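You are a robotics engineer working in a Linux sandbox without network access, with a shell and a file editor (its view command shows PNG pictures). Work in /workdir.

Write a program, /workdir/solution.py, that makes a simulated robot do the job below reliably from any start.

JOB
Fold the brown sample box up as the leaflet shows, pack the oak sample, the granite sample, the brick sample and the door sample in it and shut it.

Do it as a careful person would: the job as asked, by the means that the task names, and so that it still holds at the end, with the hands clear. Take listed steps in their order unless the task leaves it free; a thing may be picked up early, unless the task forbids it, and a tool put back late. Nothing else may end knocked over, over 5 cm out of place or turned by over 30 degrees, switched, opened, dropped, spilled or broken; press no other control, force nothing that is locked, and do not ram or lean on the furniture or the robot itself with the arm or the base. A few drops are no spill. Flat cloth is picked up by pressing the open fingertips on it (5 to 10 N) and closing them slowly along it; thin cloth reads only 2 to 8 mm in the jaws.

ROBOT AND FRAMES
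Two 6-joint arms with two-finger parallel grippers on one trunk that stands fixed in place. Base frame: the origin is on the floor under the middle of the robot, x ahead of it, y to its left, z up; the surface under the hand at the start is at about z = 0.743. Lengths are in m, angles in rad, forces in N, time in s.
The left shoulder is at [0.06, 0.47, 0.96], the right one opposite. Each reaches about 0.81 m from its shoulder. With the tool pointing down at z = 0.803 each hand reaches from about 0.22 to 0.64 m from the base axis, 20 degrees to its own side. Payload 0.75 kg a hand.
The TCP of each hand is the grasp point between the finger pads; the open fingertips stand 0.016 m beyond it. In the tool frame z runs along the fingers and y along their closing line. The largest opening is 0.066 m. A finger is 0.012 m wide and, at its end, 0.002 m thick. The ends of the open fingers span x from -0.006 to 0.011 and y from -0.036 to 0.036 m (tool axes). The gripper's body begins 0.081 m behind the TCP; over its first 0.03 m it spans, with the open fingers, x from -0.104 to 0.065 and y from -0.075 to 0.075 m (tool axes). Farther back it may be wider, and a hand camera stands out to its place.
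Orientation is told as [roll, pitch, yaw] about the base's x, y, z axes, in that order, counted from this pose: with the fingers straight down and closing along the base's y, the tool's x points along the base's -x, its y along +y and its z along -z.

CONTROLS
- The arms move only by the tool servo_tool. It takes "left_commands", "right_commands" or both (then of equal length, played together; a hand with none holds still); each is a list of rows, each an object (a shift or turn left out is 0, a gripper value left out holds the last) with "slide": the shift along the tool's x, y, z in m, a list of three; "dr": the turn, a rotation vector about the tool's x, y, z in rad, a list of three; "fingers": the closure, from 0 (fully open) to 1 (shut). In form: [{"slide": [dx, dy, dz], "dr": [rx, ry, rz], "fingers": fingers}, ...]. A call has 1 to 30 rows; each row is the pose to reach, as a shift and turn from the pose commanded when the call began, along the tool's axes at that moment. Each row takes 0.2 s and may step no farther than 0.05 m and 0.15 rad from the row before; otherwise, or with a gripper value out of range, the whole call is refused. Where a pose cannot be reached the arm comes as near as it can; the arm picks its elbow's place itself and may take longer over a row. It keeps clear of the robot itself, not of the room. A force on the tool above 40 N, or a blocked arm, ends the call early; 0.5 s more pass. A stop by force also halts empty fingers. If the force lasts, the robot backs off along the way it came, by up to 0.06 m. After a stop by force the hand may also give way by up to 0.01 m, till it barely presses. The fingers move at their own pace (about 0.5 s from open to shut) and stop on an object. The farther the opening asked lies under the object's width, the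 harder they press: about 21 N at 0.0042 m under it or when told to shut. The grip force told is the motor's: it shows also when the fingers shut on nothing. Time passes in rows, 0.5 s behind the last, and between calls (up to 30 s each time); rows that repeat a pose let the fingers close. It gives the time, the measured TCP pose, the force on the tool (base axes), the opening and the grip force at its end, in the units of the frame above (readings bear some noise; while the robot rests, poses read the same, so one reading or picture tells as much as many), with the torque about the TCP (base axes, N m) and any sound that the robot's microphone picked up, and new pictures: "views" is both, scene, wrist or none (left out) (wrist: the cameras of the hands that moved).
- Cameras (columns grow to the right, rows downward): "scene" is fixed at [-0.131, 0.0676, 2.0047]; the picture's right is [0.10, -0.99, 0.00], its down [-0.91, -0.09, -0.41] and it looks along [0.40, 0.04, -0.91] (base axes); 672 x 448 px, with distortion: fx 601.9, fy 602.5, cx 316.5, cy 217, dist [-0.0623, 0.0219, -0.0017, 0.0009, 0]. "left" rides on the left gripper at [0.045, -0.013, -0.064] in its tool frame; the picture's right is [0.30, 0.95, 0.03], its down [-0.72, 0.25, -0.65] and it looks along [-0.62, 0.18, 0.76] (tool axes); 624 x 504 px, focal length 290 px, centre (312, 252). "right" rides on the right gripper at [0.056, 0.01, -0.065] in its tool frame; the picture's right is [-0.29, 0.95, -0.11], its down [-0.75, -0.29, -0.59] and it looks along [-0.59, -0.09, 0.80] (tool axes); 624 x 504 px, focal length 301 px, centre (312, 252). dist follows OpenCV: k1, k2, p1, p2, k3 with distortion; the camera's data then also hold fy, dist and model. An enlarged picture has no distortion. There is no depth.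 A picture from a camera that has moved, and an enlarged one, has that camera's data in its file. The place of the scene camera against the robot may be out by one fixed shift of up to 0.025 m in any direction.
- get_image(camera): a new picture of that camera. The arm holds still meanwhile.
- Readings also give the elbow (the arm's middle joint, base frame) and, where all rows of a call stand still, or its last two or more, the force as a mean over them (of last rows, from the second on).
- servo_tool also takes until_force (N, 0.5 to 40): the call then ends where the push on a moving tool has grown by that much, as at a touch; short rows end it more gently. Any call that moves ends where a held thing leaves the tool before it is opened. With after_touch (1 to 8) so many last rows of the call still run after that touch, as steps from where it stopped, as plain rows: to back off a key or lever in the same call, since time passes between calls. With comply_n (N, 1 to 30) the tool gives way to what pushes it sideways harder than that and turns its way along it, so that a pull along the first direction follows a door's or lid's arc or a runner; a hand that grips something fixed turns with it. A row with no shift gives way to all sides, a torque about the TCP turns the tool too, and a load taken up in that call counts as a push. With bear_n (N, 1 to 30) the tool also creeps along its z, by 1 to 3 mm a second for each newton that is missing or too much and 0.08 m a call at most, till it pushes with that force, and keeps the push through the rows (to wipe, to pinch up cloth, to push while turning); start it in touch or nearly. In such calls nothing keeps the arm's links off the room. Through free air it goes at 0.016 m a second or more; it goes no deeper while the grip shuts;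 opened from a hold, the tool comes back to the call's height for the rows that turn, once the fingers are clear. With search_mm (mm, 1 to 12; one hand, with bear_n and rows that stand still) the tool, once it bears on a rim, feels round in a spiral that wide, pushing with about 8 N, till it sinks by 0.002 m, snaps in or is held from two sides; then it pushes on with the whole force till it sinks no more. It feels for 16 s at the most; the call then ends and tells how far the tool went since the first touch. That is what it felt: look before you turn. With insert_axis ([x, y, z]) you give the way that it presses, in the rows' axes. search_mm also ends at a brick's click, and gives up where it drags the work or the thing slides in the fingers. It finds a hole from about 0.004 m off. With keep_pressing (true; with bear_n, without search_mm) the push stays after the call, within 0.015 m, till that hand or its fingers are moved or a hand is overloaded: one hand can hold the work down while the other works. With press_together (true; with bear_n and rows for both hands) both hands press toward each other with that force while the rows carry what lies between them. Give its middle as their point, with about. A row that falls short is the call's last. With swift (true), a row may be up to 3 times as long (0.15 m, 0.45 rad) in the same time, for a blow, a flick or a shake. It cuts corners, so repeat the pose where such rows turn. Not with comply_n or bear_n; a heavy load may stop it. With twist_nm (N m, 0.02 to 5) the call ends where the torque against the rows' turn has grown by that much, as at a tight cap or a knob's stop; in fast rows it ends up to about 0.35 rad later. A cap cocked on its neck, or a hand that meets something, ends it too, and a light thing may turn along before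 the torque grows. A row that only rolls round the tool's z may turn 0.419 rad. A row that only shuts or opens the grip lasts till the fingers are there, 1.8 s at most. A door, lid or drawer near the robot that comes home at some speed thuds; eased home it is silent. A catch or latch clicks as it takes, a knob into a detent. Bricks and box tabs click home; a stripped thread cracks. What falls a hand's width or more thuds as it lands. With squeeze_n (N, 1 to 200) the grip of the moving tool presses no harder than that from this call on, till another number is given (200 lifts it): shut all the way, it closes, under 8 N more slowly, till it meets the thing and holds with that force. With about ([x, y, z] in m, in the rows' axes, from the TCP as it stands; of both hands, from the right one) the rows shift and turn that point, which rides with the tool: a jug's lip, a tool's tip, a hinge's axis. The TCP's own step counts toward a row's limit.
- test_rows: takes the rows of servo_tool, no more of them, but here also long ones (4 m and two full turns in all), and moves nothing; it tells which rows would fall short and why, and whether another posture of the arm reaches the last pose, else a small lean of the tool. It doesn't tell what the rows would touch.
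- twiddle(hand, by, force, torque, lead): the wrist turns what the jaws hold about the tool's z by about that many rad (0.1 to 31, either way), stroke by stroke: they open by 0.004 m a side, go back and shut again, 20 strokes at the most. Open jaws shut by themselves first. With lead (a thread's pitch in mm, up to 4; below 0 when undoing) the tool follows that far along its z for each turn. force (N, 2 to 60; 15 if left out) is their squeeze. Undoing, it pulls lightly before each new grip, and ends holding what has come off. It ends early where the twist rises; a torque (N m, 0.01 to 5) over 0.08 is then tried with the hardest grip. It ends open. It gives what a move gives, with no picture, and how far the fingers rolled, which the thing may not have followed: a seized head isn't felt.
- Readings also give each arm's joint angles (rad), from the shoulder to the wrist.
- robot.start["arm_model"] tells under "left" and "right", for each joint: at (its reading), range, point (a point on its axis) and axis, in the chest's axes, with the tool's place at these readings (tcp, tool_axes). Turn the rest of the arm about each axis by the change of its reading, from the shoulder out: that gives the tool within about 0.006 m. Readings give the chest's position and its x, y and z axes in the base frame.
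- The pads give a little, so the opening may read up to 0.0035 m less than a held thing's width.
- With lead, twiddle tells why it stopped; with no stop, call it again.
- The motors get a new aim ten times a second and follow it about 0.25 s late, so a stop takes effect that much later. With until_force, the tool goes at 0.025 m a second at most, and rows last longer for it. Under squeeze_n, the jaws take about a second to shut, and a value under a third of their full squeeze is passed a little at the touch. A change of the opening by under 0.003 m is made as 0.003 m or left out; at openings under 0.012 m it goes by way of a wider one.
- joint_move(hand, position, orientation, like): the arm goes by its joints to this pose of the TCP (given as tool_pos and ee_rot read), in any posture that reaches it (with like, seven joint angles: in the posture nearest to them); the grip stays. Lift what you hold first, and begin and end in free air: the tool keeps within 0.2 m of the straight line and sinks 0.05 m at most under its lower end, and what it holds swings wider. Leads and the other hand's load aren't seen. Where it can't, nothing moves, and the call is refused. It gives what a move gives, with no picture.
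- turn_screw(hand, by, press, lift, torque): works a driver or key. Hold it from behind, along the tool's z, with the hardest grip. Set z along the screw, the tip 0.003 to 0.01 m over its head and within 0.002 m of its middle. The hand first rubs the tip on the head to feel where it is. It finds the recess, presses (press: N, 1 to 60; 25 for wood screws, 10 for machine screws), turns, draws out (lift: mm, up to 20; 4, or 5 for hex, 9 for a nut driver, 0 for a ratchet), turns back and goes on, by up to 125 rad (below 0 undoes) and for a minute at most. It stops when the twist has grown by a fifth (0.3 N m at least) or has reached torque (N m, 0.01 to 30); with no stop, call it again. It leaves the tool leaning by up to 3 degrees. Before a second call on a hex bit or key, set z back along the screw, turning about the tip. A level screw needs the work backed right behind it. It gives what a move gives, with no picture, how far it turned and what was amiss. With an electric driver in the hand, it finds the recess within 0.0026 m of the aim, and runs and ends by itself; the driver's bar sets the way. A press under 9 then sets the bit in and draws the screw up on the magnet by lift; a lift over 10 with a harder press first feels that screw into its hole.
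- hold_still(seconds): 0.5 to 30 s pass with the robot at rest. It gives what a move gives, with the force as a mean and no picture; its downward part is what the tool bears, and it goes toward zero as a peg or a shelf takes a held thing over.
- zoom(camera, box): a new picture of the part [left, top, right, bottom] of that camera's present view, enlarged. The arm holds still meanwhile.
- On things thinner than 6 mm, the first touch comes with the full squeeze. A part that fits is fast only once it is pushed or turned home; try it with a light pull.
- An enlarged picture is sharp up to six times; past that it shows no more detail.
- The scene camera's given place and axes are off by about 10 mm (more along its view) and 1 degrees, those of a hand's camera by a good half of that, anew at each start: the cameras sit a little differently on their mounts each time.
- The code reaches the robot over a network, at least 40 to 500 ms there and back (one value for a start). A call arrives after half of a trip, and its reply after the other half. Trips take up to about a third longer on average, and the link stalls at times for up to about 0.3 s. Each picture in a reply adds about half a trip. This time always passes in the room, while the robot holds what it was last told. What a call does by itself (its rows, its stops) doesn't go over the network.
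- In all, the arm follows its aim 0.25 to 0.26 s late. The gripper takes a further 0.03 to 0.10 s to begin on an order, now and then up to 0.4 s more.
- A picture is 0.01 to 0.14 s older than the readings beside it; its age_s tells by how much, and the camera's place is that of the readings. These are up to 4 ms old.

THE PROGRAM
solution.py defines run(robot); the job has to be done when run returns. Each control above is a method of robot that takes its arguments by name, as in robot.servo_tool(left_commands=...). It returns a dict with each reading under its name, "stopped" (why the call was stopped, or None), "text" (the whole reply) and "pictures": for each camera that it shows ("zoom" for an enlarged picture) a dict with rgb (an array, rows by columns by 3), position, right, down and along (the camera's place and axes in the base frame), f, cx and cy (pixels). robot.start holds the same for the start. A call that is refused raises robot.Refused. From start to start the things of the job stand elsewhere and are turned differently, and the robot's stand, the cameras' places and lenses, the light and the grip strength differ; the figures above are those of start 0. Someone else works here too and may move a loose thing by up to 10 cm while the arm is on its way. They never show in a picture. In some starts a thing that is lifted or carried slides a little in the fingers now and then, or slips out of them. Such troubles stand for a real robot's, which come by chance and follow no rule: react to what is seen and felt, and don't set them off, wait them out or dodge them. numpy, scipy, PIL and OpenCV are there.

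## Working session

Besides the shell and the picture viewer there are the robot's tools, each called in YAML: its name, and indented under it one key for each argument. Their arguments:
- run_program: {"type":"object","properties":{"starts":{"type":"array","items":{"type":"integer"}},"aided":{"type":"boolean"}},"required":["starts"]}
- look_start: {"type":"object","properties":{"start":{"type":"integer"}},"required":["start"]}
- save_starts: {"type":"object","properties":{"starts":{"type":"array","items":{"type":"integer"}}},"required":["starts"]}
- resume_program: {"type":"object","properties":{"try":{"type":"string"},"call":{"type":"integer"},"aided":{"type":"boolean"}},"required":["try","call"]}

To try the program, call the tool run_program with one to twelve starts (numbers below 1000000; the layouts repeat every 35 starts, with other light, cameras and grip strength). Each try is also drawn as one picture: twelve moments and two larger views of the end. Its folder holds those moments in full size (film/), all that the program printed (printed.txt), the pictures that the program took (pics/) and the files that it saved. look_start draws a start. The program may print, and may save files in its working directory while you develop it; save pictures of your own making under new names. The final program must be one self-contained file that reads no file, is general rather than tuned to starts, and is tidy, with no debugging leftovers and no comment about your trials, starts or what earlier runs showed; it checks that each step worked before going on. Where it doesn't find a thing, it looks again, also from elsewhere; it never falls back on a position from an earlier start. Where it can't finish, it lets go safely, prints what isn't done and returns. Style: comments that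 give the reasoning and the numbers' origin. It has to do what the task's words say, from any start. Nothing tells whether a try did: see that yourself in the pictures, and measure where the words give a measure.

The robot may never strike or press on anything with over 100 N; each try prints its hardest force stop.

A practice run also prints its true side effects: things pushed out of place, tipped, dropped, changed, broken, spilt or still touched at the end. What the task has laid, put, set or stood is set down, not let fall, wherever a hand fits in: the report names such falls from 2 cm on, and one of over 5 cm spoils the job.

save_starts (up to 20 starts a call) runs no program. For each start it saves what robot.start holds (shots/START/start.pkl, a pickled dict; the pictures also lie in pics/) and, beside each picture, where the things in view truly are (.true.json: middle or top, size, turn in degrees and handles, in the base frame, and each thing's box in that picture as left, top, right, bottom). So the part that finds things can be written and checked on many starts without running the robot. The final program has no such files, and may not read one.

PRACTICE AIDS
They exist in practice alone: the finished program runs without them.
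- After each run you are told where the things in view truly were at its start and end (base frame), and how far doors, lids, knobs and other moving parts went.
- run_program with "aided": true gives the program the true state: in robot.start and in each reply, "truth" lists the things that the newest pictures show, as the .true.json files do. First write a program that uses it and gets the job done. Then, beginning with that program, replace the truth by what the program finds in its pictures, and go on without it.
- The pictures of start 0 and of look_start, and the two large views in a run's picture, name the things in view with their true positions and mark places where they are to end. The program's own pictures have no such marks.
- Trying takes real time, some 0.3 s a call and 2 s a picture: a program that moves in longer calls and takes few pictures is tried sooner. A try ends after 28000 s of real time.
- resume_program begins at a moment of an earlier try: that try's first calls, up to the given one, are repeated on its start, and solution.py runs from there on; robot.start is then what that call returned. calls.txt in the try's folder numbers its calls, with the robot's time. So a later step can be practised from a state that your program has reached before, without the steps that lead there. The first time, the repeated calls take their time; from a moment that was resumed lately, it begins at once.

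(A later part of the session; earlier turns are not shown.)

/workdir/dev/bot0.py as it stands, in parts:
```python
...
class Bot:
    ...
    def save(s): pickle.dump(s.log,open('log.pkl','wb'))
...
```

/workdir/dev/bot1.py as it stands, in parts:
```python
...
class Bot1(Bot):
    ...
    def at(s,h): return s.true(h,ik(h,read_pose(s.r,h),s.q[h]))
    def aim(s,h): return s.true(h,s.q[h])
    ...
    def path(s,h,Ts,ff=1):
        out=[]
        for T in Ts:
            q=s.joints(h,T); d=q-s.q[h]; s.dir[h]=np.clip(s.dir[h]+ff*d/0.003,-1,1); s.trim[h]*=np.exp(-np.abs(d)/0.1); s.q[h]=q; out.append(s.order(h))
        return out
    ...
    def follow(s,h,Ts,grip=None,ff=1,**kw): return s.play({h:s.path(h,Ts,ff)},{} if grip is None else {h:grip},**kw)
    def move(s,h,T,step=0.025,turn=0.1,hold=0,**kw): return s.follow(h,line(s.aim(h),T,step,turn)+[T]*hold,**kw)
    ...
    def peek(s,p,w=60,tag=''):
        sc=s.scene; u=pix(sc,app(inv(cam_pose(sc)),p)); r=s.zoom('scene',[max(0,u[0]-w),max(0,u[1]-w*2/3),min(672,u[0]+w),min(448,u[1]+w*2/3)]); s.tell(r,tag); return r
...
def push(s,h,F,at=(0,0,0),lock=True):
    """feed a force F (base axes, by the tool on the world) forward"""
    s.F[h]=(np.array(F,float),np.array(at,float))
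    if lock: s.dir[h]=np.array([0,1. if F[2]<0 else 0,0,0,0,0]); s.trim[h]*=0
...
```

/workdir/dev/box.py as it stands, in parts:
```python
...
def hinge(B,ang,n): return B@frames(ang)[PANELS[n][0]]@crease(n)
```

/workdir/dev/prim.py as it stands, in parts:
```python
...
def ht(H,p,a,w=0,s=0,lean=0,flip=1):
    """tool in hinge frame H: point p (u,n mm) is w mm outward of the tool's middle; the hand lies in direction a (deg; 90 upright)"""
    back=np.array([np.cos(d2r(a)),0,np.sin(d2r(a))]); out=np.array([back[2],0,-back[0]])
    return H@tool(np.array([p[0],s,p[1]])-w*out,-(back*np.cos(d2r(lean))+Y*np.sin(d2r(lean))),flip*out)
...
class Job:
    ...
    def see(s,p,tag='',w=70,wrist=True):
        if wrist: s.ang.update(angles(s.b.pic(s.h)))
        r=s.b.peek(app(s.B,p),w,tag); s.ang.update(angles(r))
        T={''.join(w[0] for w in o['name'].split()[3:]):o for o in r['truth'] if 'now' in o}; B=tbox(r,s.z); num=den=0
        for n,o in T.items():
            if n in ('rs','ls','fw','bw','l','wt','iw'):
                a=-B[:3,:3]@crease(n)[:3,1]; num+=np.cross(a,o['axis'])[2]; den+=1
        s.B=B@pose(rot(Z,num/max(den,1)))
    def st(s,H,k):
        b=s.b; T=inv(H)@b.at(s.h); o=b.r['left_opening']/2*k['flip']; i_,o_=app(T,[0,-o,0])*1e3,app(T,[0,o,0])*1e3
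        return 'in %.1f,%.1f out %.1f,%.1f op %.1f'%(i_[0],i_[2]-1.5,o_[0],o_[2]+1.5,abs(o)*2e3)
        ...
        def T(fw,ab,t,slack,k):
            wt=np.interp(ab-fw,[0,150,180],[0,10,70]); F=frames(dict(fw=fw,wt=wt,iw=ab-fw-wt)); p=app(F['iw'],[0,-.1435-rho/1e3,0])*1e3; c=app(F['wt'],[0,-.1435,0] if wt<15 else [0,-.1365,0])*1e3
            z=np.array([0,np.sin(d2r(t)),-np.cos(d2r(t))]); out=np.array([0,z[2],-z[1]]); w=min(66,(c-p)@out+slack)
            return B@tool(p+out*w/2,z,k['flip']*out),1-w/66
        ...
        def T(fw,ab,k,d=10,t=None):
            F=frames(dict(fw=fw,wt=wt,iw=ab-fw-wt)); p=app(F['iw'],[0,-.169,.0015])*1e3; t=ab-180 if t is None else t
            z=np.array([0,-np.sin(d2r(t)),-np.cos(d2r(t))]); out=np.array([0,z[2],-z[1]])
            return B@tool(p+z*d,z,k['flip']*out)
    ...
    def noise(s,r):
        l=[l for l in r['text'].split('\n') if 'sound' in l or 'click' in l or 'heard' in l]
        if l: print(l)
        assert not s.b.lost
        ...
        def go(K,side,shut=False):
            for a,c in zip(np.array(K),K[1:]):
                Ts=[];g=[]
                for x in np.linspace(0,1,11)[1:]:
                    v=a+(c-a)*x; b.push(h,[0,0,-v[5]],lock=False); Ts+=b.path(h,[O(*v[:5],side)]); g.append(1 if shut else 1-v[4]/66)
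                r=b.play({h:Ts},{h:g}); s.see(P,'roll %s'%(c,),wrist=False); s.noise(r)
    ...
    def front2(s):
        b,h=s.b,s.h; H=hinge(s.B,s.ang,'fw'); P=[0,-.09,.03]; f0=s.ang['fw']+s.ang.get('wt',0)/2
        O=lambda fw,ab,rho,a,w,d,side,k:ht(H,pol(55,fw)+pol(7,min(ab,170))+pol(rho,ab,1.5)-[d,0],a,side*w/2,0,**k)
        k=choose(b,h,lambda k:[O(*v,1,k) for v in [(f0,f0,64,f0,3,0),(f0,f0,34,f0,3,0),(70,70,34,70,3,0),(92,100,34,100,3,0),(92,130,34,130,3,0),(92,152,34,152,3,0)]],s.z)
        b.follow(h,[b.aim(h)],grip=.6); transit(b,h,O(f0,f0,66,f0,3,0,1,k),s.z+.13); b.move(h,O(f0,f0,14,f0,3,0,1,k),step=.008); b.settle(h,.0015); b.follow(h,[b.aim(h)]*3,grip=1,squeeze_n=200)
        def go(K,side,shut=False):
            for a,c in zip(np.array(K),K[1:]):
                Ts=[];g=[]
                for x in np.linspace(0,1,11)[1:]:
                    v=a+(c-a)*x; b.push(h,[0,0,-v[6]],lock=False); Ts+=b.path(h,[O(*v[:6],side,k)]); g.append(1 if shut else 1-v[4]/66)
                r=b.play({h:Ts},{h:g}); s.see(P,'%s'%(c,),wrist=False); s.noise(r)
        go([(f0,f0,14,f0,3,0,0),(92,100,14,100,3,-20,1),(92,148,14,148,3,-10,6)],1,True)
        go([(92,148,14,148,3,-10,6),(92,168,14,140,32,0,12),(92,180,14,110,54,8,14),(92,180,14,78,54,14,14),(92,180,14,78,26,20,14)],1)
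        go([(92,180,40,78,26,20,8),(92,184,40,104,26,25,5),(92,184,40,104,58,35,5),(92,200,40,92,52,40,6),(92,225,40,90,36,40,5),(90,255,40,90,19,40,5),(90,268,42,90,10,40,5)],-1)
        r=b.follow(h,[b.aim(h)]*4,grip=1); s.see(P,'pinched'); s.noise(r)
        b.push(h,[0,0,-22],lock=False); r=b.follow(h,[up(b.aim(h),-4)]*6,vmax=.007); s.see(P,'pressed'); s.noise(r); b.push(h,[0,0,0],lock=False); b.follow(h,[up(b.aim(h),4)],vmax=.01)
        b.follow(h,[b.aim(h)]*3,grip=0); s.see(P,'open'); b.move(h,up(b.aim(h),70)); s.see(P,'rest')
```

resume_program:
  try: "037_start11"
  call: 206
  aided: true

```text
start 11: the program ran to its end; ended at 401 s after 50 calls; force stops 0; side effects: none; picture: runs/039_start11/film.png
truly, at the start (base frame, m): brown sample box middle [0.407, 0.134, 0.733], turned 0.0 degrees; oak sample middle [0.626, -0.083, 0.742], turned 39.0 degrees; brown sample box inside top [0.407, 0.135, 0.734], turned 0.0 degrees; granite sample middle [0.425, -0.229, 0.742], turned -29.0 degrees; brick sample middle [0.386, -0.139, 0.741], turned -52.0 degrees; door sample middle [0.524, -0.229, 0.74], turned -112.0 degrees; brown sample box back wall middle [0.406, 0.243, 0.733], turned to -0.0 degrees (shut 90.0, open 0.0); brown sample box left side middle [0.282, 0.133, 0.733], turned to 0.0 degrees (shut 90.0, open 0.0); brown sample box left back ear middle [0.282, 0.241, 0.733], turned to 0.0 degrees (shut 90.0, open 0.0); brown sample box front wall middle [0.407, 0.024, 0.733], turned to -0.0 degrees (shut 90.0, open 0.0); brown sample box right side middle [0.531, 0.134, 0.733], turned to 0.0 degrees (shut 90.0, open 0.0); brown sample box right back ear middle [0.53, 0.241, 0.733], turned to 0.0 degrees (shut 90.0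, open 0.0); brown sample box wall top middle [0.407, -0.007, 0.733], turned to -0.0 degrees (shut 90.0, open 0.0); brown sample box left front ear middle [0.283, 0.026, 0.733], turned to -0.0 degrees (shut 90.0, open 0.0); brown sample box lid middle [0.406, 0.347, 0.733], turned to 0.0 degrees (shut 90.0, open 0.0); brown sample box right front ear middle [0.531, 0.026, 0.733], turned to -0.0 degrees (shut 90.0, open 0.0)
truly, at the end (base frame, m): brown sample box middle [0.399, 0.405, 0.733], turned 1.0 degrees; oak sample middle [0.626, -0.083, 0.742], turned 39.0 degrees; brown sample box inside top [0.399, 0.406, 0.734], turned 1.0 degrees; granite sample middle [0.425, -0.229, 0.742], turned -29.0 degrees; brick sample middle [0.386, -0.139, 0.741], turned -52.0 degrees; door sample middle [0.524, -0.229, 0.74], turned -112.0 degrees; brown sample box inner wall middle [0.4, 0.315, 0.794], turned to 68.7 degrees (shut 90.0, open 0.0); brown sample box wall top middle [0.401, 0.29, 0.78], turned to 35.7 degrees (shut 90.0, open 0.0); brown sample box front wall middle [0.4, 0.306, 0.755], turned to 52.9 degrees (shut 90.0, open 0.0); brown sample box right front ear middle [0.472, 0.326, 0.765], turned to 86.4 degrees (shut 90.0, open 0.0); brown sample box left front ear middle [0.33, 0.324, 0.763], turned to 87.1 degrees (shut 90.0, open 0.0); brown sample box right side middle [0.5, 0.407, 0.76], turned to 80.3 degrees (shut 90.0, open 0.0); brown sample box left side middle [0.3, 0.403, 0.76], turned to 85.0 degrees (shut 90.0, open 0.0); brown sample box back wall middle [0.397, 0.514, 0.733], turned to -0.0 degrees (shut 90.0, open 0.0); brown sample box right back ear middle [0.498, 0.514, 0.76], turned to -1.2 degrees (shut 90.0, open 0.0); brown sample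 box left back ear middle [0.294, 0.51, 0.76], turned to -8.2 degrees (shut 90.0, open 0.0)
truly, parts that move: brown sample box back wall turns from 90 (shut) to 0 (open) degrees: -0 at the start, -0.1 to 0.2 on the way, -0 at the end; brown sample box left side turns from 90 (shut) to 0 (open) degrees: 0 at the start, 0 to 88.1 on the way, 85 at the end; brown sample box left back ear turns from 90 (shut) to 0 (open) degrees: 0 at the start, -8.2 to 0 on the way, -8.2 at the end; brown sample box front wall turns from 90 (shut) to 0 (open) degrees: -0 at the start, -0 to 91.9 on the way, 52.9 at the end; brown sample box right side turns from 90 (shut) to 0 (open) degrees: 0 at the start, 0 to 88.1 on the way, 80.3 at the end; brown sample box right back ear turns from 90 (shut) to 0 (open) degrees: 0 at the start, -1.2 to 0 on the way, -1.2 at the end; brown sample box wall top turns from 90 (shut) to 0 (open) degrees: -0 at the start, -0 to 67 on the way, 35.7 at the end; brown sample box left front ear turns from 90 (shut) to 0 (open) degrees: -0 at the start, -0 to 110 on the way, 87.1 at the end
3 start 397 363 733 y1.0 t0 fw=49 lbe=-8 lfe=86 ls=85 rfe=85 rs=79 F2,-0,-3 o26.7 g0
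13 (92, 100, 14, 100, 3, -20, 1) 398 358 733 y1.0 t0 fw=81 iw=9 lfe=88 rfe=88 wt=9 F5,-2,-0 o1.7 g33
15 (92, 148, 14, 148, 3, -10, 6) 397 357 733 y0.0 t0 fw=87 iw=18 rfe=91 wt=44 F-10,0,19 o1.7 g33
17 (92, 168, 14, 140, 32, 0, 12) 399 361 733 y1.0 t0 fw=92 iw=15 lfe=110 rfe=100 wt=47 F3,-6,16 o31.9 g9
19 (92, 180, 14, 110, 54, 8, 14) 398 367 733 y1.0 t0 lfe=108 rs=81 wt=51 F-4,-5,14 o56.0 g6
21 (92, 180, 14, 78, 54, 14, 14) 397 371 733 y1.0 t0 rfe=103 wt=60 F-4,-4,22 o54.5 g1
23 (92, 180, 14, 78, 26, 20, 14) 397 382 733 y1.0 t0 iw=13 lfe=106 rs=84 wt=67 F-2,-1,22 o25.8 g0
25 (92, 184, 40, 104, 26, 25, 5) 396 386 733 y1.0 t0 iw=27 wt=63 F4,-5,6 o25.2 g0
27 (92, 184, 40, 104, 58, 35, 5) 395 401 733 y1.0 t0 iw=31 lfe=104 F-2,-0,4 o57.7 g0
29 (92, 200, 40, 92, 52, 40, 6) 395 401 733 y1.0 t0 fw=90 iw=57 lfe=93 rfe=94 wt=56 F-0,-0,3 o51.0 g0
31 (92, 225, 40, 90, 36, 40, 5) 395 404 733 y1.0 t0 iw=78 rs=86 wt=59 F-1,-2,7 o36.5 g4
(left the tool)
(left the tool)
35 (90, 255, 40, 90, 19, 40, 5) 398 406 733 y1.0 t0 iw=103 lfe=90 ls=88 rfe=90 wt=64 F-3,3,5 o18.0 g2
37 (90, 268, 42, 90, 10, 40, 5) 398 405 733 y1.0 t0 iw=116 rs=88 F-3,1,4 o9.3 g2
40 pinched 398 405 733 y1.0 t0 F-0,1,4 o8.1 g34
43 pressed 399 404 733 y1.0 t0 F-7,5,31 o8.1 g33
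47 open 399 402 733 y1.0 t0 fw=58 iw=69 lfe=87 ls=85 rfe=86 rs=80 wt=36 F0,-0,-3 o66.1 g0
50 rest 399 405 733 y1.0 t0 fw=53 F-1,1,-3 o66.1 g0
```

```bash
cd /workdir && python3 - <<'EOF'
s=open('/workdir/dev/prim.py').read()
s=s.replace("(92,180,14,110,54,8,14),(92,180,14,78,54,14,14),(92,180,14,78,26,20,14)],1)","(92,185,14,110,54,5,18),(92,198,14,78,54,5,22),(92,198,14,78,26,6,22)],1)")
s=s.replace("go([(92,180,40,78,26,20,8),(92,184,40,104,26,25,5),(92,184,40,104,58,35,5),(92,200,40,92,52,40,6),(92,225,40,90,36,40,5),(90,255,40,90,19,40,5),(90,268,42,90,10,40,5)],-1)",
"go([(92,180,40,78,26,6,22),(92,195,40,115,26,8,5),(92,195,40,110,58,14,5),(92,205,40,100,50,16,6),(92,225,40,92,36,16,5),(90,255,40,90,19,16,5),(90,268,44,90,10,16,5)],-1)")
open('/workdir/dev/prim.py','w').write(s)
EOF
```

```text
(no output)
```

resume_program:
  try: "037_start11"
  call: 206
  aided: true

```text
start 11: the program crashed; ended at 382 s after 32 calls; force stops 1, the hardest at 41 N; side effects: sample box roll is still touched; sample box inner is still touched; picture: runs/040_start11/film.png
truly, at the start (base frame, m): brown sample box middle [0.407, 0.134, 0.733], turned 0.0 degrees; oak sample middle [0.626, -0.083, 0.742], turned 39.0 degrees; brown sample box inside top [0.407, 0.135, 0.734], turned 0.0 degrees; granite sample middle [0.425, -0.229, 0.742], turned -29.0 degrees; brick sample middle [0.386, -0.139, 0.741], turned -52.0 degrees; door sample middle [0.524, -0.229, 0.74], turned -112.0 degrees; brown sample box back wall middle [0.406, 0.243, 0.733], turned to -0.0 degrees (shut 90.0, open 0.0); brown sample box left side middle [0.282, 0.133, 0.733], turned to 0.0 degrees (shut 90.0, open 0.0); brown sample box left back ear middle [0.282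, 0.241, 0.733], turned to 0.0 degrees (shut 90.0, open 0.0); brown sample box front wall middle [0.407, 0.024, 0.733], turned to -0.0 degrees (shut 90.0, open 0.0); brown sample box right side middle [0.531, 0.134, 0.733], turned to 0.0 degrees (shut 90.0, open 0.0); brown sample box right back ear middle [0.53, 0.241, 0.733], turned to 0.0 degrees (shut 90.0, open 0.0); brown sample box wall top middle [0.407, -0.007, 0.733], turned to -0.0 degrees (shut 90.0, open 0.0); brown sample box left front ear middle [0.283, 0.026, 0.733], turned to -0.0 degrees (shut 90.0, open 0.0); brown sample box lid middle [0.406, 0.347, 0.733], turned to 0.0 degrees (shut 90.0, open 0.0); brown sample box right front ear middle [0.531, 0.026, 0.733], turned to -0.0 degrees (shut 90.0, open 0.0)
truly, at the end (base frame, m): brown sample box middle [0.396, 0.369, 0.733], turned 0.0 degrees; oak sample middle [0.626, -0.083, 0.742], turned 39.0 degrees; brown sample box inside top [0.396, 0.371, 0.734], turned 0.0 degrees; granite sample middle [0.425, -0.229, 0.742], turned -29.0 degrees; brick sample middle [0.386, -0.139, 0.741], turned -52.0 degrees; door sample middle [0.524, -0.229, 0.74], turned -112.0 degrees; brown sample box inner wall middle [0.396, 0.315, 0.784], turned to 15.6 degrees (shut 90.0, open 0.0); brown sample box wall top middle [0.396, 0.285, 0.788], turned to 89.4 degrees (shut 90.0, open 0.0); brown sample box front wall middle [0.396, 0.285, 0.76], turned to 84.1 degrees (shut 90.0, open 0.0); brown sample box right front ear middle [0.464, 0.29, 0.76], turned to 89.2 degrees (shut 90.0, open 0.0); brown sample box left front ear middle [0.329, 0.29, 0.76], turned to 89.2 degrees (shut 90.0, open 0.0); brown sample box right side middle [0.493, 0.369, 0.76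], turned to 89.3 degrees (shut 90.0, open 0.0); brown sample box left side middle [0.299, 0.369, 0.76], turned to 89.3 degrees (shut 90.0, open 0.0); brown sample box back wall middle [0.396, 0.478, 0.733], turned to -0.0 degrees (shut 90.0, open 0.0); brown sample box right back ear middle [0.494, 0.477, 0.76], turned to -1.2 degrees (shut 90.0, open 0.0); brown sample box left back ear middle [0.295, 0.476, 0.76], turned to -8.2 degrees (shut 90.0, open 0.0)
truly, parts that move: brown sample box back wall turns from 90 (shut) to 0 (open) degrees: -0 at the start, -1.2 to 0.1 on the way, -0 at the end; brown sample box left side turns from 90 (shut) to 0 (open) degrees: 0 at the start, 0 to 90.5 on the way, 89.3 at the end; brown sample box left back ear turns from 90 (shut) to 0 (open) degrees: 0 at the start, -8.2 to 0 on the way, -8.2 at the end; brown sample box front wall turns from 90 (shut) to 0 (open) degrees: -0 at the start, -0 to 91.9 on the way, 84.1 at the end; brown sample box right side turns from 90 (shut) to 0 (open) degrees: 0 at the start, 0 to 91 on the way, 89.3 at the end; brown sample box right back ear turns from 90 (shut) to 0 (open) degrees: 0 at the start, -1.2 to 0 on the way, -1.2 at the end; brown sample box wall top turns from 90 (shut) to 0 (open) degrees: -0 at the start, -0 to 90.8 on the way, 89.4 at the end; brown sample box left front ear turns from 90 (shut) to 0 (open) degrees: -0 at the start, -0 to 110 on the way, 89.2 at the end
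3 start 397 363 733 y1.0 t0 fw=49 lbe=-8 lfe=86 ls=85 rfe=85 rs=79 F2,-0,-3 o26.7 g0
14 (92, 100, 14, 100, 3, -20, 1) 396 358 733 y1.0 t0 fw=80 iw=9 lfe=88 rfe=87 wt=9 F4,-2,-1 o1.7 g33
16 (92, 148, 14, 148, 3, -10, 6) 396 357 733 y1.0 t0 fw=90 iw=15 lfe=92 rfe=96 wt=43 F-6,2,17 o1.7 g33
18 (92, 168, 14, 140, 32, 0, 12) 396 359 733 y1.0 t0 fw=92 lfe=110 rfe=100 wt=47 F-1,-8,18 o32.2 g10
20 (92, 185, 14, 110, 54, 5, 18) 396 362 733 y1.0 t0 iw=13 rfe=105 rs=83 wt=64 F-2,-4,19 o56.3 g5
22 (92, 198, 14, 78, 54, 5, 22) 396 362 733 y1.0 t0 lfe=107 wt=69 F-6,-0,33 o53.9 g0
24 (92, 198, 14, 78, 26, 6, 22) 396 367 733 y1.0 t0 iw=11 ls=90 rfe=107 rs=90 wt=84 F-4,2,28 o24.4 g0
26 (92, 195, 40, 115, 26, 8, 5) 394 370 733 y0.0 t0 iw=28 lfe=104 wt=78 F1,-1,10 o26.4 g0
28 (92, 195, 40, 110, 58, 14, 5) 394 370 733 y0.0 t0 fw=90 iw=23 lfe=90 rfe=98 wt=83 F-1,1,-0 o57.7 g0
30 (92, 205, 40, 100, 50, 16, 6) 395 370 734 y0.0 t1 fw=86 iw=15 rfe=92 wt=91 F-11,3,26 o49.6 g1
STOP 382.0 stopped in row 6 (left hand): the force on the tool passed its limit at 41 N (the readings are from after the stop); the commanded pose is now the measured one []
32 (92, 225, 40, 92, 36, 16, 5) 396 369 733 y0.0 t0 fw=84 rfe=89 F1,-1,3 o41.2 g0
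Traceback (most recent call last):
  File "solution.py", line 6, in run
    j.front2()
    ~~~~~~~~^^
  File "/workdir/dev/prim.py", line 264, in front2
    go([(92,180,40,78,26,6,22),(92,195,40,115,26,8,5),(92,195,40,110,58,14,5),(92,205,40,100,50,16,6),(92,225,40,92,36,16,5),(90,255,40,90,19,16,5),(90,268,44,90,10,16,5)],-1)
    ~~^^^^^^^^^^^^^^^^^^^^^^^^^^^^^^^^^^^^^^^^^^^^^^^^^^^^^^^^^^^^^^^^^^^^^^^^^^^^^^^^^^^^^^^^^^^^^^^^^^^^^^^^^^^^^^^^^^^^^^^^^^^^^^^^^^^^^^^^^^^^^^^^^^^^^^^^^^^^^^^^^^^^^^^^^
  File "/workdir/dev/prim.py", line 261, in go
    r=b.play({h:Ts},{h:g}); s.see(P,'%s'%(c,),wrist=False); s.noise(r)
                                                            ~~~~~~~^^^
  File "/workdir/dev/prim.py", line 176, in noise
    assert not s.b.lost
           ^^^^^^^^^^^^
AssertionError
```

```bash
cd /workdir && python3 - <<'EOF'
s=open('/workdir/dev/prim.py').read()
s=s.replace("(92,195,40,110,58,14,5),(92,205,40,100,50,16,6),(92,225,40,92,36,16,5)","(92,195,40,110,66,14,5),(92,210,40,90,66,20,6),(92,215,40,90,44,20,6),(92,228,40,90,35,20,5)").replace("(90,255,40,90,19,16,5),(90,268,44,90,10,16,5)","(90,255,40,90,19,20,5),(90,268,44,90,10,20,5)")
open('/workdir/dev/prim.py','w').write(s)
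EOF
cat > solution.py <<'EOF'
import sys; sys.path.insert(0,'/workdir/dev')
from prim import *
def run(robot):
    j=Job(robot); b,h=j.b,j.h
    try:
        j.front2()
    except Exception:
        import traceback; print([(f.name,f.lineno) for f in traceback.extract_tb(sys.exc_info()[2])],repr(sys.exc_info()[1])[:300])
    finally: j.b.save()
EOF
```

```text
(no output)
```

resume_program:
  try: "037_start11"
  call: 206
  aided: true

```text
start 11: the program ran to its end; ended at 396 s after 44 calls; force stops 1, the hardest at 42 N; side effects: sample box front is still touched; sample box roll is still touched; sample box inner is still touched; picture: runs/041_start11/film.png
truly, at the start (base frame, m): brown sample box middle [0.407, 0.134, 0.733], turned 0.0 degrees; oak sample middle [0.626, -0.083, 0.742], turned 39.0 degrees; brown sample box inside top [0.407, 0.135, 0.734], turned 0.0 degrees; granite sample middle [0.425, -0.229, 0.742], turned -29.0 degrees; brick sample middle [0.386, -0.139, 0.741], turned -52.0 degrees; door sample middle [0.524, -0.229, 0.74], turned -112.0 degrees; brown sample box back wall middle [0.406, 0.243, 0.733], turned to -0.0 degrees (shut 90.0, open 0.0); brown sample box left side middle [0.282, 0.133, 0.733], turned to 0.0 degrees (shut 90.0, open 0.0); brown sample box left back ear middle [0.282, 0.241, 0.733], turned to 0.0 degrees (shut 90.0, open 0.0); brown sample box front wall middle [0.407, 0.024, 0.733], turned to -0.0 degrees (shut 90.0, open 0.0); brown sample box right side middle [0.531, 0.134, 0.733], turned to 0.0 degrees (shut 90.0, open 0.0); brown sample box right back ear middle [0.53, 0.241, 0.733], turned to 0.0 degrees (shut 90.0, open 0.0); brown sample box wall top middle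 [0.407, -0.007, 0.733], turned to -0.0 degrees (shut 90.0, open 0.0); brown sample box left front ear middle [0.283, 0.026, 0.733], turned to -0.0 degrees (shut 90.0, open 0.0); brown sample box lid middle [0.406, 0.347, 0.733], turned to 0.0 degrees (shut 90.0, open 0.0); brown sample box right front ear middle [0.531, 0.026, 0.733], turned to -0.0 degrees (shut 90.0, open 0.0)
truly, at the end (base frame, m): brown sample box middle [0.396, 0.411, 0.733], turned 2.0 degrees; oak sample middle [0.626, -0.083, 0.742], turned 39.0 degrees; brown sample box inside top [0.396, 0.412, 0.734], turned 2.0 degrees; granite sample middle [0.425, -0.229, 0.742], turned -29.0 degrees; brick sample middle [0.386, -0.139, 0.741], turned -52.0 degrees; door sample middle [0.524, -0.229, 0.74], turned -112.0 degrees; brown sample box front wall middle [0.4, 0.321, 0.759], turned to 73.6 degrees (shut 90.0, open 0.0); brown sample box wall top middle [0.4, 0.314, 0.789], turned to 26.4 degrees (shut 90.0, open 0.0); brown sample box inner wall middle [0.399, 0.322, 0.818], turned to 5.2 degrees (shut 90.0, open 0.0); brown sample box right front ear middle [0.471, 0.333, 0.765], turned to 86.1 degrees (shut 90.0, open 0.0); brown sample box left front ear middle [0.329, 0.329, 0.763], turned to 87.2 degrees (shut 90.0, open 0.0); brown sample box right side middle [0.498, 0.414, 0.76], turned to 80.2 degrees (shut 90.0, open 0.0); brown sample box left side middle [0.297, 0.407, 0.76], turned to 84.8 degrees (shut 90.0, open 0.0); brown sample box back wall middle [0.393, 0.52, 0.733], turned to -0.0 degrees (shut 90.0, open 0.0); brown sample box right back ear middle [0.494, 0.522, 0.76], turned to -1.2 degrees (shut 90.0, open 0.0); brown sample box left back ear middle [0.29, 0.514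, 0.76], turned to -8.2 degrees (shut 90.0, open 0.0)
truly, parts that move: brown sample box back wall turns from 90 (shut) to 0 (open) degrees: -0 at the start, -0.1 to -0 on the way, -0 at the end; brown sample box left side turns from 90 (shut) to 0 (open) degrees: 0 at the start, 0 to 90.8 on the way, 84.8 at the end; brown sample box left back ear turns from 90 (shut) to 0 (open) degrees: 0 at the start, -8.2 to 0 on the way, -8.2 at the end; brown sample box front wall turns from 90 (shut) to 0 (open) degrees: -0 at the start, -0 to 91.9 on the way, 73.6 at the end; brown sample box right side turns from 90 (shut) to 0 (open) degrees: 0 at the start, 0 to 91.1 on the way, 80.2 at the end; brown sample box right back ear turns from 90 (shut) to 0 (open) degrees: 0 at the start, -1.2 to 0 on the way, -1.2 at the end; brown sample box wall top turns from 90 (shut) to 0 (open) degrees: -0 at the start, -0 to 85.1 on the way, 26.4 at the end; brown sample box left front ear turns from 90 (shut) to 0 (open) degrees: -0 at the start, -0 to 110.7 on the way, 87.2 at the end
3 start 397 363 733 y1.0 t0 fw=49 lbe=-8 lfe=86 ls=85 rfe=85 rs=79 F2,-0,-3 o26.7 g0
14 (92, 100, 14, 100, 3, -20, 1) 396 358 733 y1.0 t0 fw=81 iw=9 lfe=88 rfe=87 wt=9 F4,-1,-1 o1.7 g33
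16 (92, 148, 14, 148, 3, -10, 6) 396 357 733 y1.0 t0 fw=89 iw=16 lfe=91 rfe=95 wt=43 F-7,1,17 o2.0 g33
18 (92, 168, 14, 140, 32, 0, 12) 396 360 733 y1.0 t0 fw=92 lfe=111 rfe=100 wt=47 F0,-8,18 o31.9 g9
20 (92, 185, 14, 110, 54, 5, 18) 396 363 733 y1.0 t0 iw=12 lfe=109 rfe=106 rs=84 wt=66 F-5,-4,20 o56.0 g6
22 (92, 198, 14, 78, 54, 5, 22) 396 363 733 y1.0 t0 wt=70 F-5,1,33 o53.6 g0
24 (92, 198, 14, 78, 26, 6, 22) 396 368 733 y1.0 t0 iw=10 ls=90 rfe=107 rs=90 wt=85 F-4,3,31 o27.3 g0
26 (92, 195, 40, 115, 26, 8, 5) 394 372 733 y0.0 t0 iw=28 lfe=105 wt=78 F2,-2,10 o26.4 g0
28 (92, 195, 40, 110, 66, 14, 5) 394 372 733 y0.0 t0 fw=88 iw=23 lfe=90 rfe=96 wt=84 F-1,-0,-1 o65.5 g0
30 (92, 210, 40, 90, 66, 20, 6) 392 397 733 y0.0 t0 fw=53 iw=10 lfe=87 ls=85 rfe=86 rs=80 wt=48 F-4,1,0 o65.5 g0
32 (92, 215, 40, 90, 44, 20, 6) 392 417 733 y0.0 t0 F1,-2,1 o43.8 g0
34 (92, 228, 40, 90, 35, 20, 5) 392 423 733 y0.0 t0 F-2,1,2 o34.8 g0
36 (90, 255, 40, 90, 19, 20, 5) 392 422 733 y1.0 t0 fw=49 F-6,4,15 o20.9 g12
38 (90, 268, 44, 90, 10, 20, 5) 392 420 733 y1.0 t0 F-9,8,28 o20.0 g32
41 pinched 393 420 733 y1.0 t0 F-10,7,26 o20.0 g31
STOP 395.4 stopped in row 4 (left hand): the force on the tool passed its limit at 42 N (the readings are from after the stop); the commanded pose is now the measured one []
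44 pressed 395 414 733 y2.0 t0 fw=67 iw=7 wt=35 F-4,3,13 o15.9 g18
[('run', 6), ('front2', 266), ('noise', 176)] AssertionError()
```

```bash
cd /workdir && python3 - <<'EOF'
s=open('/workdir/dev/prim.py').read()
s=s.replace("(92,198,14,78,26,6,22)],1)","(92,198,14,78,20,6,22)],1)")
i=s.index("        go([(92,180,40,78,26,6,22)"); j=s.index("\n",i)
s=s[:i]+"        go([(92,180,34,78,20,6,22),(92,193,34,115,20,6,5),(92,193,34,110,66,8,5),(92,210,34,90,66,8,6),(92,215,34,90,40,8,6),(92,228,35,90,32,8,5),(90,255,38,90,19,8,5),(90,268,42,90,10,8,5)],-1)"+s[j:]
open('/workdir/dev/prim.py','w').write(s)
EOF
```

```text
(no output)
```

resume_program:
  try: "037_start11"
  call: 206
  aided: true

```text
start 11: the program ran to its end; ended at 395 s after 44 calls; force stops 1, the hardest at 41 N; side effects: sample box front is still touched; sample box inner is still touched; picture: runs/042_start11/film.png
truly, at the start (base frame, m): brown sample box middle [0.407, 0.134, 0.733], turned 0.0 degrees; oak sample middle [0.626, -0.083, 0.742], turned 39.0 degrees; brown sample box inside top [0.407, 0.135, 0.734], turned 0.0 degrees; granite sample middle [0.425, -0.229, 0.742], turned -29.0 degrees; brick sample middle [0.386, -0.139, 0.741], turned -52.0 degrees; door sample middle [0.524, -0.229, 0.74], turned -112.0 degrees; brown sample box back wall middle [0.406, 0.243, 0.733], turned to -0.0 degrees (shut 90.0, open 0.0); brown sample box left side middle [0.282, 0.133, 0.733], turned to 0.0 degrees (shut 90.0, open 0.0); brown sample box left back ear middle [0.282, 0.241, 0.733], turned to 0.0 degrees (shut 90.0, open 0.0); brown sample box front wall middle [0.407, 0.024, 0.733], turned to -0.0 degrees (shut 90.0, open 0.0); brown sample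 box right side middle [0.531, 0.134, 0.733], turned to 0.0 degrees (shut 90.0, open 0.0); brown sample box right back ear middle [0.53, 0.241, 0.733], turned to 0.0 degrees (shut 90.0, open 0.0); brown sample box wall top middle [0.407, -0.007, 0.733], turned to -0.0 degrees (shut 90.0, open 0.0); brown sample box left front ear middle [0.283, 0.026, 0.733], turned to -0.0 degrees (shut 90.0, open 0.0); brown sample box lid middle [0.406, 0.347, 0.733], turned to 0.0 degrees (shut 90.0, open 0.0); brown sample box right front ear middle [0.531, 0.026, 0.733], turned to -0.0 degrees (shut 90.0, open 0.0)
truly, at the end (base frame, m): brown sample box middle [0.401, 0.374, 0.733], turned 1.0 degrees; oak sample middle [0.626, -0.083, 0.742], turned 39.0 degrees; brown sample box inside top [0.401, 0.375, 0.734], turned 1.0 degrees; granite sample middle [0.425, -0.229, 0.742], turned -29.0 degrees; brick sample middle [0.386, -0.139, 0.741], turned -52.0 degrees; door sample middle [0.524, -0.229, 0.74], turned -112.0 degrees; brown sample box inner wall middle [0.402, 0.307, 0.762], turned to 72.1 degrees (shut 90.0, open 0.0); brown sample box front wall middle [0.403, 0.292, 0.76], turned to 88.9 degrees (shut 90.0, open 0.0); brown sample box wall top middle [0.403, 0.295, 0.788], turned to 90.6 degrees (shut 90.0, open 0.0); brown sample box left front ear middle [0.336, 0.294, 0.76], turned to 89.6 degrees (shut 90.0, open 0.0); brown sample box right front ear middle [0.47, 0.297, 0.76], turned to 89.6 degrees (shut 90.0, open 0.0); brown sample box left side middle [0.304, 0.372, 0.76], turned to 89.9 degrees (shut 90.0, open 0.0); brown sample box right side middle [0.497, 0.376, 0.76], turned to 89.8 degrees (shut 90.0, open 0.0); brown sample box back wall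 middle [0.398, 0.483, 0.733], turned to 0.0 degrees (shut 90.0, open 0.0); brown sample box right back ear middle [0.496, 0.484, 0.76], turned to -1.2 degrees (shut 90.0, open 0.0); brown sample box left back ear middle [0.298, 0.479, 0.76], turned to -8.2 degrees (shut 90.0, open 0.0)
truly, parts that move: brown sample box back wall turns from 90 (shut) to 0 (open) degrees: -0 at the start, -0 to 0.1 on the way, 0 at the end; brown sample box left side turns from 90 (shut) to 0 (open) degrees: 0 at the start, 0 to 90 on the way, 89.9 at the end; brown sample box left back ear turns from 90 (shut) to 0 (open) degrees: 0 at the start, -8.2 to 0 on the way, -8.2 at the end; brown sample box front wall turns from 90 (shut) to 0 (open) degrees: -0 at the start, -0 to 91.9 on the way, 88.9 at the end; brown sample box right side turns from 90 (shut) to 0 (open) degrees: 0 at the start, 0 to 90 on the way, 89.8 at the end; brown sample box right back ear turns from 90 (shut) to 0 (open) degrees: 0 at the start, -1.2 to 0 on the way, -1.2 at the end; brown sample box wall top turns from 90 (shut) to 0 (open) degrees: -0 at the start, -0 to 96.8 on the way, 90.6 at the end; brown sample box left front ear turns from 90 (shut) to 0 (open) degrees: -0 at the start, -0 to 110.1 on the way, 89.6 at the end
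3 start 397 363 733 y1.0 t0 fw=49 lbe=-8 lfe=86 ls=85 rfe=85 rs=79 F2,-0,-3 o26.7 g0
14 (92, 100, 14, 100, 3, -20, 1) 397 360 733 y1.0 t0 fw=78 iw=11 wt=10 F3,-1,1 o2.0 g33
16 (92, 148, 14, 148, 3, -10, 6) 397 360 733 y1.0 t0 fw=84 iw=12 lfe=89 rfe=91 wt=53 F-5,0,16 o2.0 g33
18 (92, 168, 14, 140, 32, 0, 12) 397 363 733 y1.0 t0 fw=92 lfe=110 rfe=100 wt=48 F-1,-7,16 o31.9 g9
20 (92, 185, 14, 110, 54, 5, 18) 397 365 733 y1.0 t0 rfe=105 rs=83 wt=64 F-3,-6,17 o56.0 g6
22 (92, 198, 14, 78, 54, 5, 22) 397 365 733 y1.0 t0 lfe=107 wt=69 F-6,0,33 o53.9 g0
24 (92, 198, 14, 78, 20, 6, 22) 397 367 733 y1.0 t0 iw=11 rfe=107 rs=86 wt=73 F-7,1,33 o19.1 g0
26 (92, 193, 34, 115, 20, 6, 5) 396 368 733 y1.0 t0 iw=38 ls=87 wt=62 F0,-2,17 o18.6 g0
28 (92, 193, 34, 110, 66, 8, 5) 398 377 733 y1.0 t0 rfe=105 rs=88 wt=64 F-2,1,4 o65.8 g0
30 (92, 210, 34, 90, 66, 8, 6) 397 377 733 y1.0 t0 iw=48 lfe=94 rfe=94 wt=75 F-2,2,4 o66.1 g0
32 (92, 215, 34, 90, 40, 8, 6) 397 371 733 y1.0 t0 fw=88 lfe=91 rfe=91 wt=81 F4,-4,1 o40.6 g3
34 (92, 228, 35, 90, 32, 8, 5) 396 377 733 y0.0 t0 iw=46 ls=90 rs=90 wt=95 F-0,0,6 o32.5 g2
36 (90, 255, 38, 90, 19, 8, 5) 399 376 733 y1.0 t0 iw=63 wt=97 F-7,7,18 o21.5 g12
38 (90, 268, 42, 90, 10, 8, 5) 400 374 733 y1.0 t0 iw=68 wt=94 F-9,7,26 o20.3 g31
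41 pinched 400 374 733 y1.0 t0 F-10,7,25 o20.0 g30
STOP 395.0 stopped in row 4 (left hand): the force on the tool passed its limit at 41 N (the readings are from after the stop); the commanded pose is now the measured one []
44 pressed 401 374 733 y1.0 t0 iw=72 wt=91 F3,-1,5 o20.0 g29
[('run', 6), ('front2', 266), ('noise', 176)] AssertionError()
```

```bash
cd /workdir && sed -n 239,241p runs/042_start11/calls.txt; cat > solution.py <<'EOF'
import sys; sys.path.insert(0,'/workdir/dev')
from prim import *
def run(robot):
    j=Job(robot); b,h=j.b,j.h; s=j
    try:
        H=hinge(s.B,s.ang,'fw'); P=[0,-.09,.03]; T=inv(H)@b.at(h); k=dict(lean=0,flip=np.sign(T[0,1])); print(s.st(H,k))
        for w,a,n in ((26,88,21),(20,85,20),(14,83,20),(8,85,20),(0,88,20)):
            b.push(h,[0,0,-2],lock=False); r=b.move(h,ht(H,(1.5,n),a,max(w,9)/2,0,**k),step=.002,hold=3,grip=1-w/66); s.see(P,s.st(H,k),wrist=False); s.noise(r)
        r=b.follow(h,[b.aim(h)]*3,grip=1-24/66); s.see(P,'open',wrist=False); s.noise(r)
    except Exception:
        import traceback; print([(f.name,f.lineno) for f in traceback.extract_tb(sys.exc_info()[2])],repr(sys.exc_info()[1])[:300])
    finally: j.b.save()
EOF
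```

```text
239 385.9 s servo_tool
240 386.1 s zoom
241 388.8 s servo_tool
```

resume_program:
  try: "042_start11"
  call: 240
  aided: true

```text
start 11: the program ran to its end; ended at 398 s after 14 calls; force stops 0; side effects: sample box front is still touched; sample box inner is still touched; picture: runs/043_start11/film.png
truly, at the start (base frame, m): brown sample box middle [0.407, 0.134, 0.733], turned 0.0 degrees; oak sample middle [0.626, -0.083, 0.742], turned 39.0 degrees; brown sample box inside top [0.407, 0.135, 0.734], turned 0.0 degrees; granite sample middle [0.425, -0.229, 0.742], turned -29.0 degrees; brick sample middle [0.386, -0.139, 0.741], turned -52.0 degrees; door sample middle [0.524, -0.229, 0.74], turned -112.0 degrees; brown sample box back wall middle [0.406, 0.243, 0.733], turned to -0.0 degrees (shut 90.0, open 0.0); brown sample box left side middle [0.282, 0.133, 0.733], turned to 0.0 degrees (shut 90.0, open 0.0); brown sample box left back ear middle [0.282, 0.241, 0.733], turned to 0.0 degrees (shut 90.0, open 0.0); brown sample box front wall middle [0.407, 0.024, 0.733], turned to -0.0 degrees (shut 90.0, open 0.0); brown sample box right side middle [0.531, 0.134, 0.733], turned to 0.0 degrees (shut 90.0, open 0.0); brown sample box right back ear middle [0.53, 0.241, 0.733], turned to 0.0 degrees (shut 90.0, open 0.0); brown sample box wall top middle [0.407, -0.007, 0.733], turned to -0.0 degrees (shut 90.0, open 0.0); brown sample box left front ear middle [0.283, 0.026, 0.733], turned to -0.0 degrees (shut 90.0, open 0.0); brown sample box lid middle [0.406, 0.347, 0.733], turned to 0.0 degrees (shut 90.0, open 0.0); brown sample box right front ear middle [0.531, 0.026, 0.733], turned to -0.0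 degrees (shut 90.0, open 0.0)
truly, at the end (base frame, m): brown sample box middle [0.398, 0.373, 0.733], turned 1.0 degrees; oak sample middle [0.626, -0.083, 0.742], turned 39.0 degrees; brown sample box inside top [0.398, 0.375, 0.734], turned 1.0 degrees; granite sample middle [0.425, -0.229, 0.742], turned -29.0 degrees; brick sample middle [0.386, -0.139, 0.741], turned -52.0 degrees; door sample middle [0.524, -0.229, 0.74], turned -112.0 degrees; brown sample box inner wall middle [0.399, 0.307, 0.763], turned to 74.6 degrees (shut 90.0, open 0.0); brown sample box front wall middle [0.399, 0.291, 0.76], turned to 88.5 degrees (shut 90.0, open 0.0); brown sample box wall top middle [0.399, 0.294, 0.788], turned to 84.5 degrees (shut 90.0, open 0.0); brown sample box left front ear middle [0.331, 0.294, 0.76], turned to 89.5 degrees (shut 90.0, open 0.0); brown sample box right front ear middle [0.466, 0.295, 0.761], turned to 89.5 degrees (shut 90.0, open 0.0); brown sample box left side middle [0.301, 0.372, 0.76], turned to 89.5 degrees (shut 90.0, open 0.0); brown sample box right side middle [0.495, 0.374, 0.76], turned to 89.3 degrees (shut 90.0, open 0.0); brown sample box back wall middle [0.397, 0.482, 0.733], turned to 0.0 degrees (shut 90.0, open 0.0); brown sample box right back ear middle [0.494, 0.482, 0.76], turned to -1.2 degrees (shut 90.0, open 0.0); brown sample box left back ear middle [0.296, 0.479, 0.76], turned to -8.2 degrees (shut 90.0, open 0.0)
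truly, parts that move: brown sample box back wall turns from 90 (shut) to 0 (open) degrees: -0 at the start, -0.5 to 0.1 on the way, 0 at the end; brown sample box left side turns from 90 (shut) to 0 (open) degrees: 0 at the start, 0 to 90.1 on the way, 89.5 at the end; brown sample box left back ear turns from 90 (shut) to 0 (open) degrees: 0 at the start, -8.2 to 0 on the way, -8.2 at the end; brown sample box front wall turns from 90 (shut) to 0 (open) degrees: -0 at the start, -0 to 91.9 on the way, 88.5 at the end; brown sample box right side turns from 90 (shut) to 0 (open) degrees: 0 at the start, 0 to 90 on the way, 89.3 at the end; brown sample box right back ear turns from 90 (shut) to 0 (open) degrees: 0 at the start, -1.2 to 0 on the way, -1.2 at the end; brown sample box wall top turns from 90 (shut) to 0 (open) degrees: -0 at the start, -0 to 96.9 on the way, 84.5 at the end; brown sample box left front ear turns from 90 (shut) to 0 (open) degrees: -0 at the start, -0 to 110.1 on the way, 89.5 at the end
2 start 396 377 733 y0.0 t0 fw=89 iw=46 lbe=-8 lfe=90 ls=90 rfe=90 rs=90 wt=95 F-1,-1,6 o32.2 g2
in -29.7,26.9 out 2.5,29.6 op 32.2
4 in -24.4,20.4 out 1.1,22.5 op 25.5 397 378 733 y1.0 t0 iw=58 wt=97 F-4,2,5 o25.5 g2
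6 in -21.8,20.4 out -0.7,21.5 op 21.2 397 380 733 y1.0 t0 iw=65 F-4,3,4 o21.2 g6
8 in -17.9,20.8 out 0.3,21.6 op 18.3 398 379 733 y1.0 t0 iw=77 wt=87 F-4,4,7 o18.3 g23
10 in -16.2,20.7 out 1.2,22.1 op 17.4 398 377 733 y1.0 t0 iw=80 wt=85 F5,-1,1 o17.4 g33
12 in -15.6,21.0 out 1.8,23.3 op 17.4 398 377 733 y1.0 t0 F2,0,3 o17.4 g33
14 open 398 373 733 y1.0 t0 iw=75 F3,-1,-1 o22.9 g2
```

```bash
cd /workdir && cat > dev/wrap.py <<'EOF'
from prim import *
import sys, traceback
def main(f):
    def run(robot):
        j=Job(robot)
        try: f(j,j.b,j.h)
        except Exception: print([(f.name,f.lineno) for f in traceback.extract_tb(sys.exc_info()[2])],repr(sys.exc_info()[1])[:300])
        finally: j.b.save()
    return run
EOF
cat > solution.py <<'EOF'
import sys; sys.path.insert(0,'/workdir/dev')
from wrap import *
@main
def run(s,b,h):
        H=hinge(s.B,s.ang,'fw'); P=[0,-.09,.03]; T=inv(H)@b.at(h); k=dict(lean=0,flip=np.sign(T[0,1])); print(s.st(H,k))
        for w,g,a,n in ((26,26,98,14),(20,0,98,13),(16,0,89,13),(13,0,80,13),(10,0,90,13)):
            b.push(h,[0,0,-2],lock=False); r=b.move(h,ht(H,(1.5,n),a,w/2,0,**k),step=.003,turn=.03,hold=3,grip=1-g/66); s.see(P,s.st(H,k),wrist=False); s.noise(r)
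        r=b.follow(h,[b.aim(h)]*3,grip=1-24/66); s.see(P,'open',wrist=False); s.noise(r)
EOF
```

```text
(no output)
```

resume_program:
  try: "042_start11"
  call: 240
  aided: true

```text
start 11: the program ran to its end; ended at 406 s after 16 calls; force stops 0; side effects: sample box front is still touched; sample box inner is still touched; picture: runs/044_start11/film.png
truly, at the start (base frame, m): brown sample box middle [0.407, 0.134, 0.733], turned 0.0 degrees; oak sample middle [0.626, -0.083, 0.742], turned 39.0 degrees; brown sample box inside top [0.407, 0.135, 0.734], turned 0.0 degrees; granite sample middle [0.425, -0.229, 0.742], turned -29.0 degrees; brick sample middle [0.386, -0.139, 0.741], turned -52.0 degrees; door sample middle [0.524, -0.229, 0.74], turned -112.0 degrees; brown sample box back wall middle [0.406, 0.243, 0.733], turned to -0.0 degrees (shut 90.0, open 0.0); brown sample box left side middle [0.282, 0.133, 0.733], turned to 0.0 degrees (shut 90.0, open 0.0); brown sample box left back ear middle [0.282, 0.241, 0.733], turned to 0.0 degrees (shut 90.0, open 0.0); brown sample box front wall middle [0.407, 0.024, 0.733], turned to -0.0 degrees (shut 90.0, open 0.0); brown sample box right side middle [0.531, 0.134, 0.733], turned to 0.0 degrees (shut 90.0, open 0.0); brown sample box right back ear middle [0.53, 0.241, 0.733], turned to 0.0 degrees (shut 90.0, open 0.0); brown sample box wall top middle [0.407, -0.007, 0.733], turned to -0.0 degrees (shut 90.0, open 0.0); brown sample box left front ear middle [0.283, 0.026, 0.733], turned to -0.0 degrees (shut 90.0, open 0.0); brown sample box lid middle [0.406, 0.347, 0.733], turned to 0.0 degrees (shut 90.0, open 0.0); brown sample box right front ear middle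 [0.531, 0.026, 0.733], turned to -0.0 degrees (shut 90.0, open 0.0)
truly, at the end (base frame, m): brown sample box middle [0.399, 0.37, 0.733], turned 1.0 degrees; oak sample middle [0.626, -0.083, 0.742], turned 39.0 degrees; brown sample box inside top [0.399, 0.372, 0.734], turned 1.0 degrees; granite sample middle [0.425, -0.229, 0.742], turned -29.0 degrees; brick sample middle [0.386, -0.139, 0.741], turned -52.0 degrees; door sample middle [0.524, -0.229, 0.74], turned -112.0 degrees; brown sample box inner wall middle [0.4, 0.303, 0.765], turned to 92.3 degrees (shut 90.0, open 0.0); brown sample box front wall middle [0.4, 0.288, 0.76], turned to 88.5 degrees (shut 90.0, open 0.0); brown sample box wall top middle [0.4, 0.29, 0.789], turned to 68.4 degrees (shut 90.0, open 0.0); brown sample box left front ear middle [0.332, 0.291, 0.761], turned to 89.5 degrees (shut 90.0, open 0.0); brown sample box right front ear middle [0.468, 0.292, 0.761], turned to 89.5 degrees (shut 90.0, open 0.0); brown sample box left side middle [0.302, 0.369, 0.76], turned to 88.3 degrees (shut 90.0, open 0.0); brown sample box right side middle [0.497, 0.371, 0.76], turned to 88.2 degrees (shut 90.0, open 0.0); brown sample box back wall middle [0.398, 0.479, 0.733], turned to 0.0 degrees (shut 90.0, open 0.0); brown sample box right back ear middle [0.496, 0.479, 0.76], turned to -1.2 degrees (shut 90.0, open 0.0); brown sample box left back ear middle [0.297, 0.476, 0.76], turned to -8.2 degrees (shut 90.0, open 0.0)
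truly, parts that move: brown sample box back wall turns from 90 (shut) to 0 (open) degrees: -0 at the start, -1.6 to 0.1 on the way, 0 at the end; brown sample box left side turns from 90 (shut) to 0 (open) degrees: 0 at the start, 0 to 89.9 on the way, 88.3 at the end; brown sample box left back ear turns from 90 (shut) to 0 (open) degrees: 0 at the start, -8.2 to 0 on the way, -8.2 at the end; brown sample box front wall turns from 90 (shut) to 0 (open) degrees: -0 at the start, -0 to 90.5 on the way, 88.5 at the end; brown sample box right side turns from 90 (shut) to 0 (open) degrees: 0 at the start, 0 to 89.8 on the way, 88.2 at the end; brown sample box right back ear turns from 90 (shut) to 0 (open) degrees: 0 at the start, -1.2 to 0 on the way, -1.2 at the end; brown sample box wall top turns from 90 (shut) to 0 (open) degrees: -0 at the start, -0 to 95 on the way, 68.4 at the end; brown sample box left front ear turns from 90 (shut) to 0 (open) degrees: -0 at the start, -0 to 90.5 on the way, 89.5 at the end
2 start 396 377 733 y0.0 t0 fw=89 iw=46 lbe=-8 ls=90 rfe=90 rs=90 wt=95 F-1,-1,6 o32.2 g2
in -29.7,26.9 out 2.5,29.6 op 32.2
(left the tool)
(left the tool)
6 in -23.3,11.8 out 2.8,18.6 op 26.4 398 378 733 y1.0 t0 iw=69 lfe=90 wt=92 F1,-1,3 o26.4 g5
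8 in -12.2,13.8 out -2.7,18.2 op 9.6 399 383 733 y1.0 t0 iw=109 wt=71 F-2,1,7 o9.6 g33
10 in -9.5,16.7 out -1.4,19.6 op 8.1 401 380 736 y1.0 t1 F-4,2,1 o8.1 g29
12 in -7.7,17.9 out 0.3,19.5 op 8.1 400 379 749 y1.0 t9 bw=-2 iw=111 wt=69 F-2,2,0 o8.1 g29
14 in -6.0,14.8 out 2.1,17.8 op 8.1 399 376 733 y0.0 t0 bw=0 F4,-2,-3 o8.1 g29
16 open 399 370 733 y1.0 t0 iw=92 ls=88 rs=88 F4,-2,0 o24.4 g1
```

```bash
cd /workdir && cat > solution.py <<'EOF'
import sys; sys.path.insert(0,'/workdir/dev')
from wrap import *
@main
def run(s,b,h):
        H=hinge(s.B,s.ang,'fw'); P=[0,-.08,.01]; T=inv(H)@b.at(h); k=dict(lean=0,flip=np.sign(T[0,1])); print(s.st(H,k))
        for w,g,a,n,sq in ((10,0,90,13,12),(10,0,90,13,6),(10,0,98,13,6),(10,10,90,13,200),(10,10,98,13,200),(10,10,98,5,200),(10,0,100,5,15)):
            b.push(h,[0,0,-6],lock=False); r=b.move(h,ht(H,(1.5,n),a,w/2,0,**k),step=.003,turn=.03,hold=5,grip=1-g/66,squeeze_n=sq); s.see(P,s.st(H,k),wrist=False); s.noise(r)
        b.peek(app(s.B,[.055,-.075,0]),20)
        r=b.follow(h,[b.aim(h)]*3,grip=1-16/66); s.see(P,'open',wrist=False); s.noise(r); b.peek(app(s.B,[.055,-.075,0]),20)
EOF
```

```text
(no output)
```

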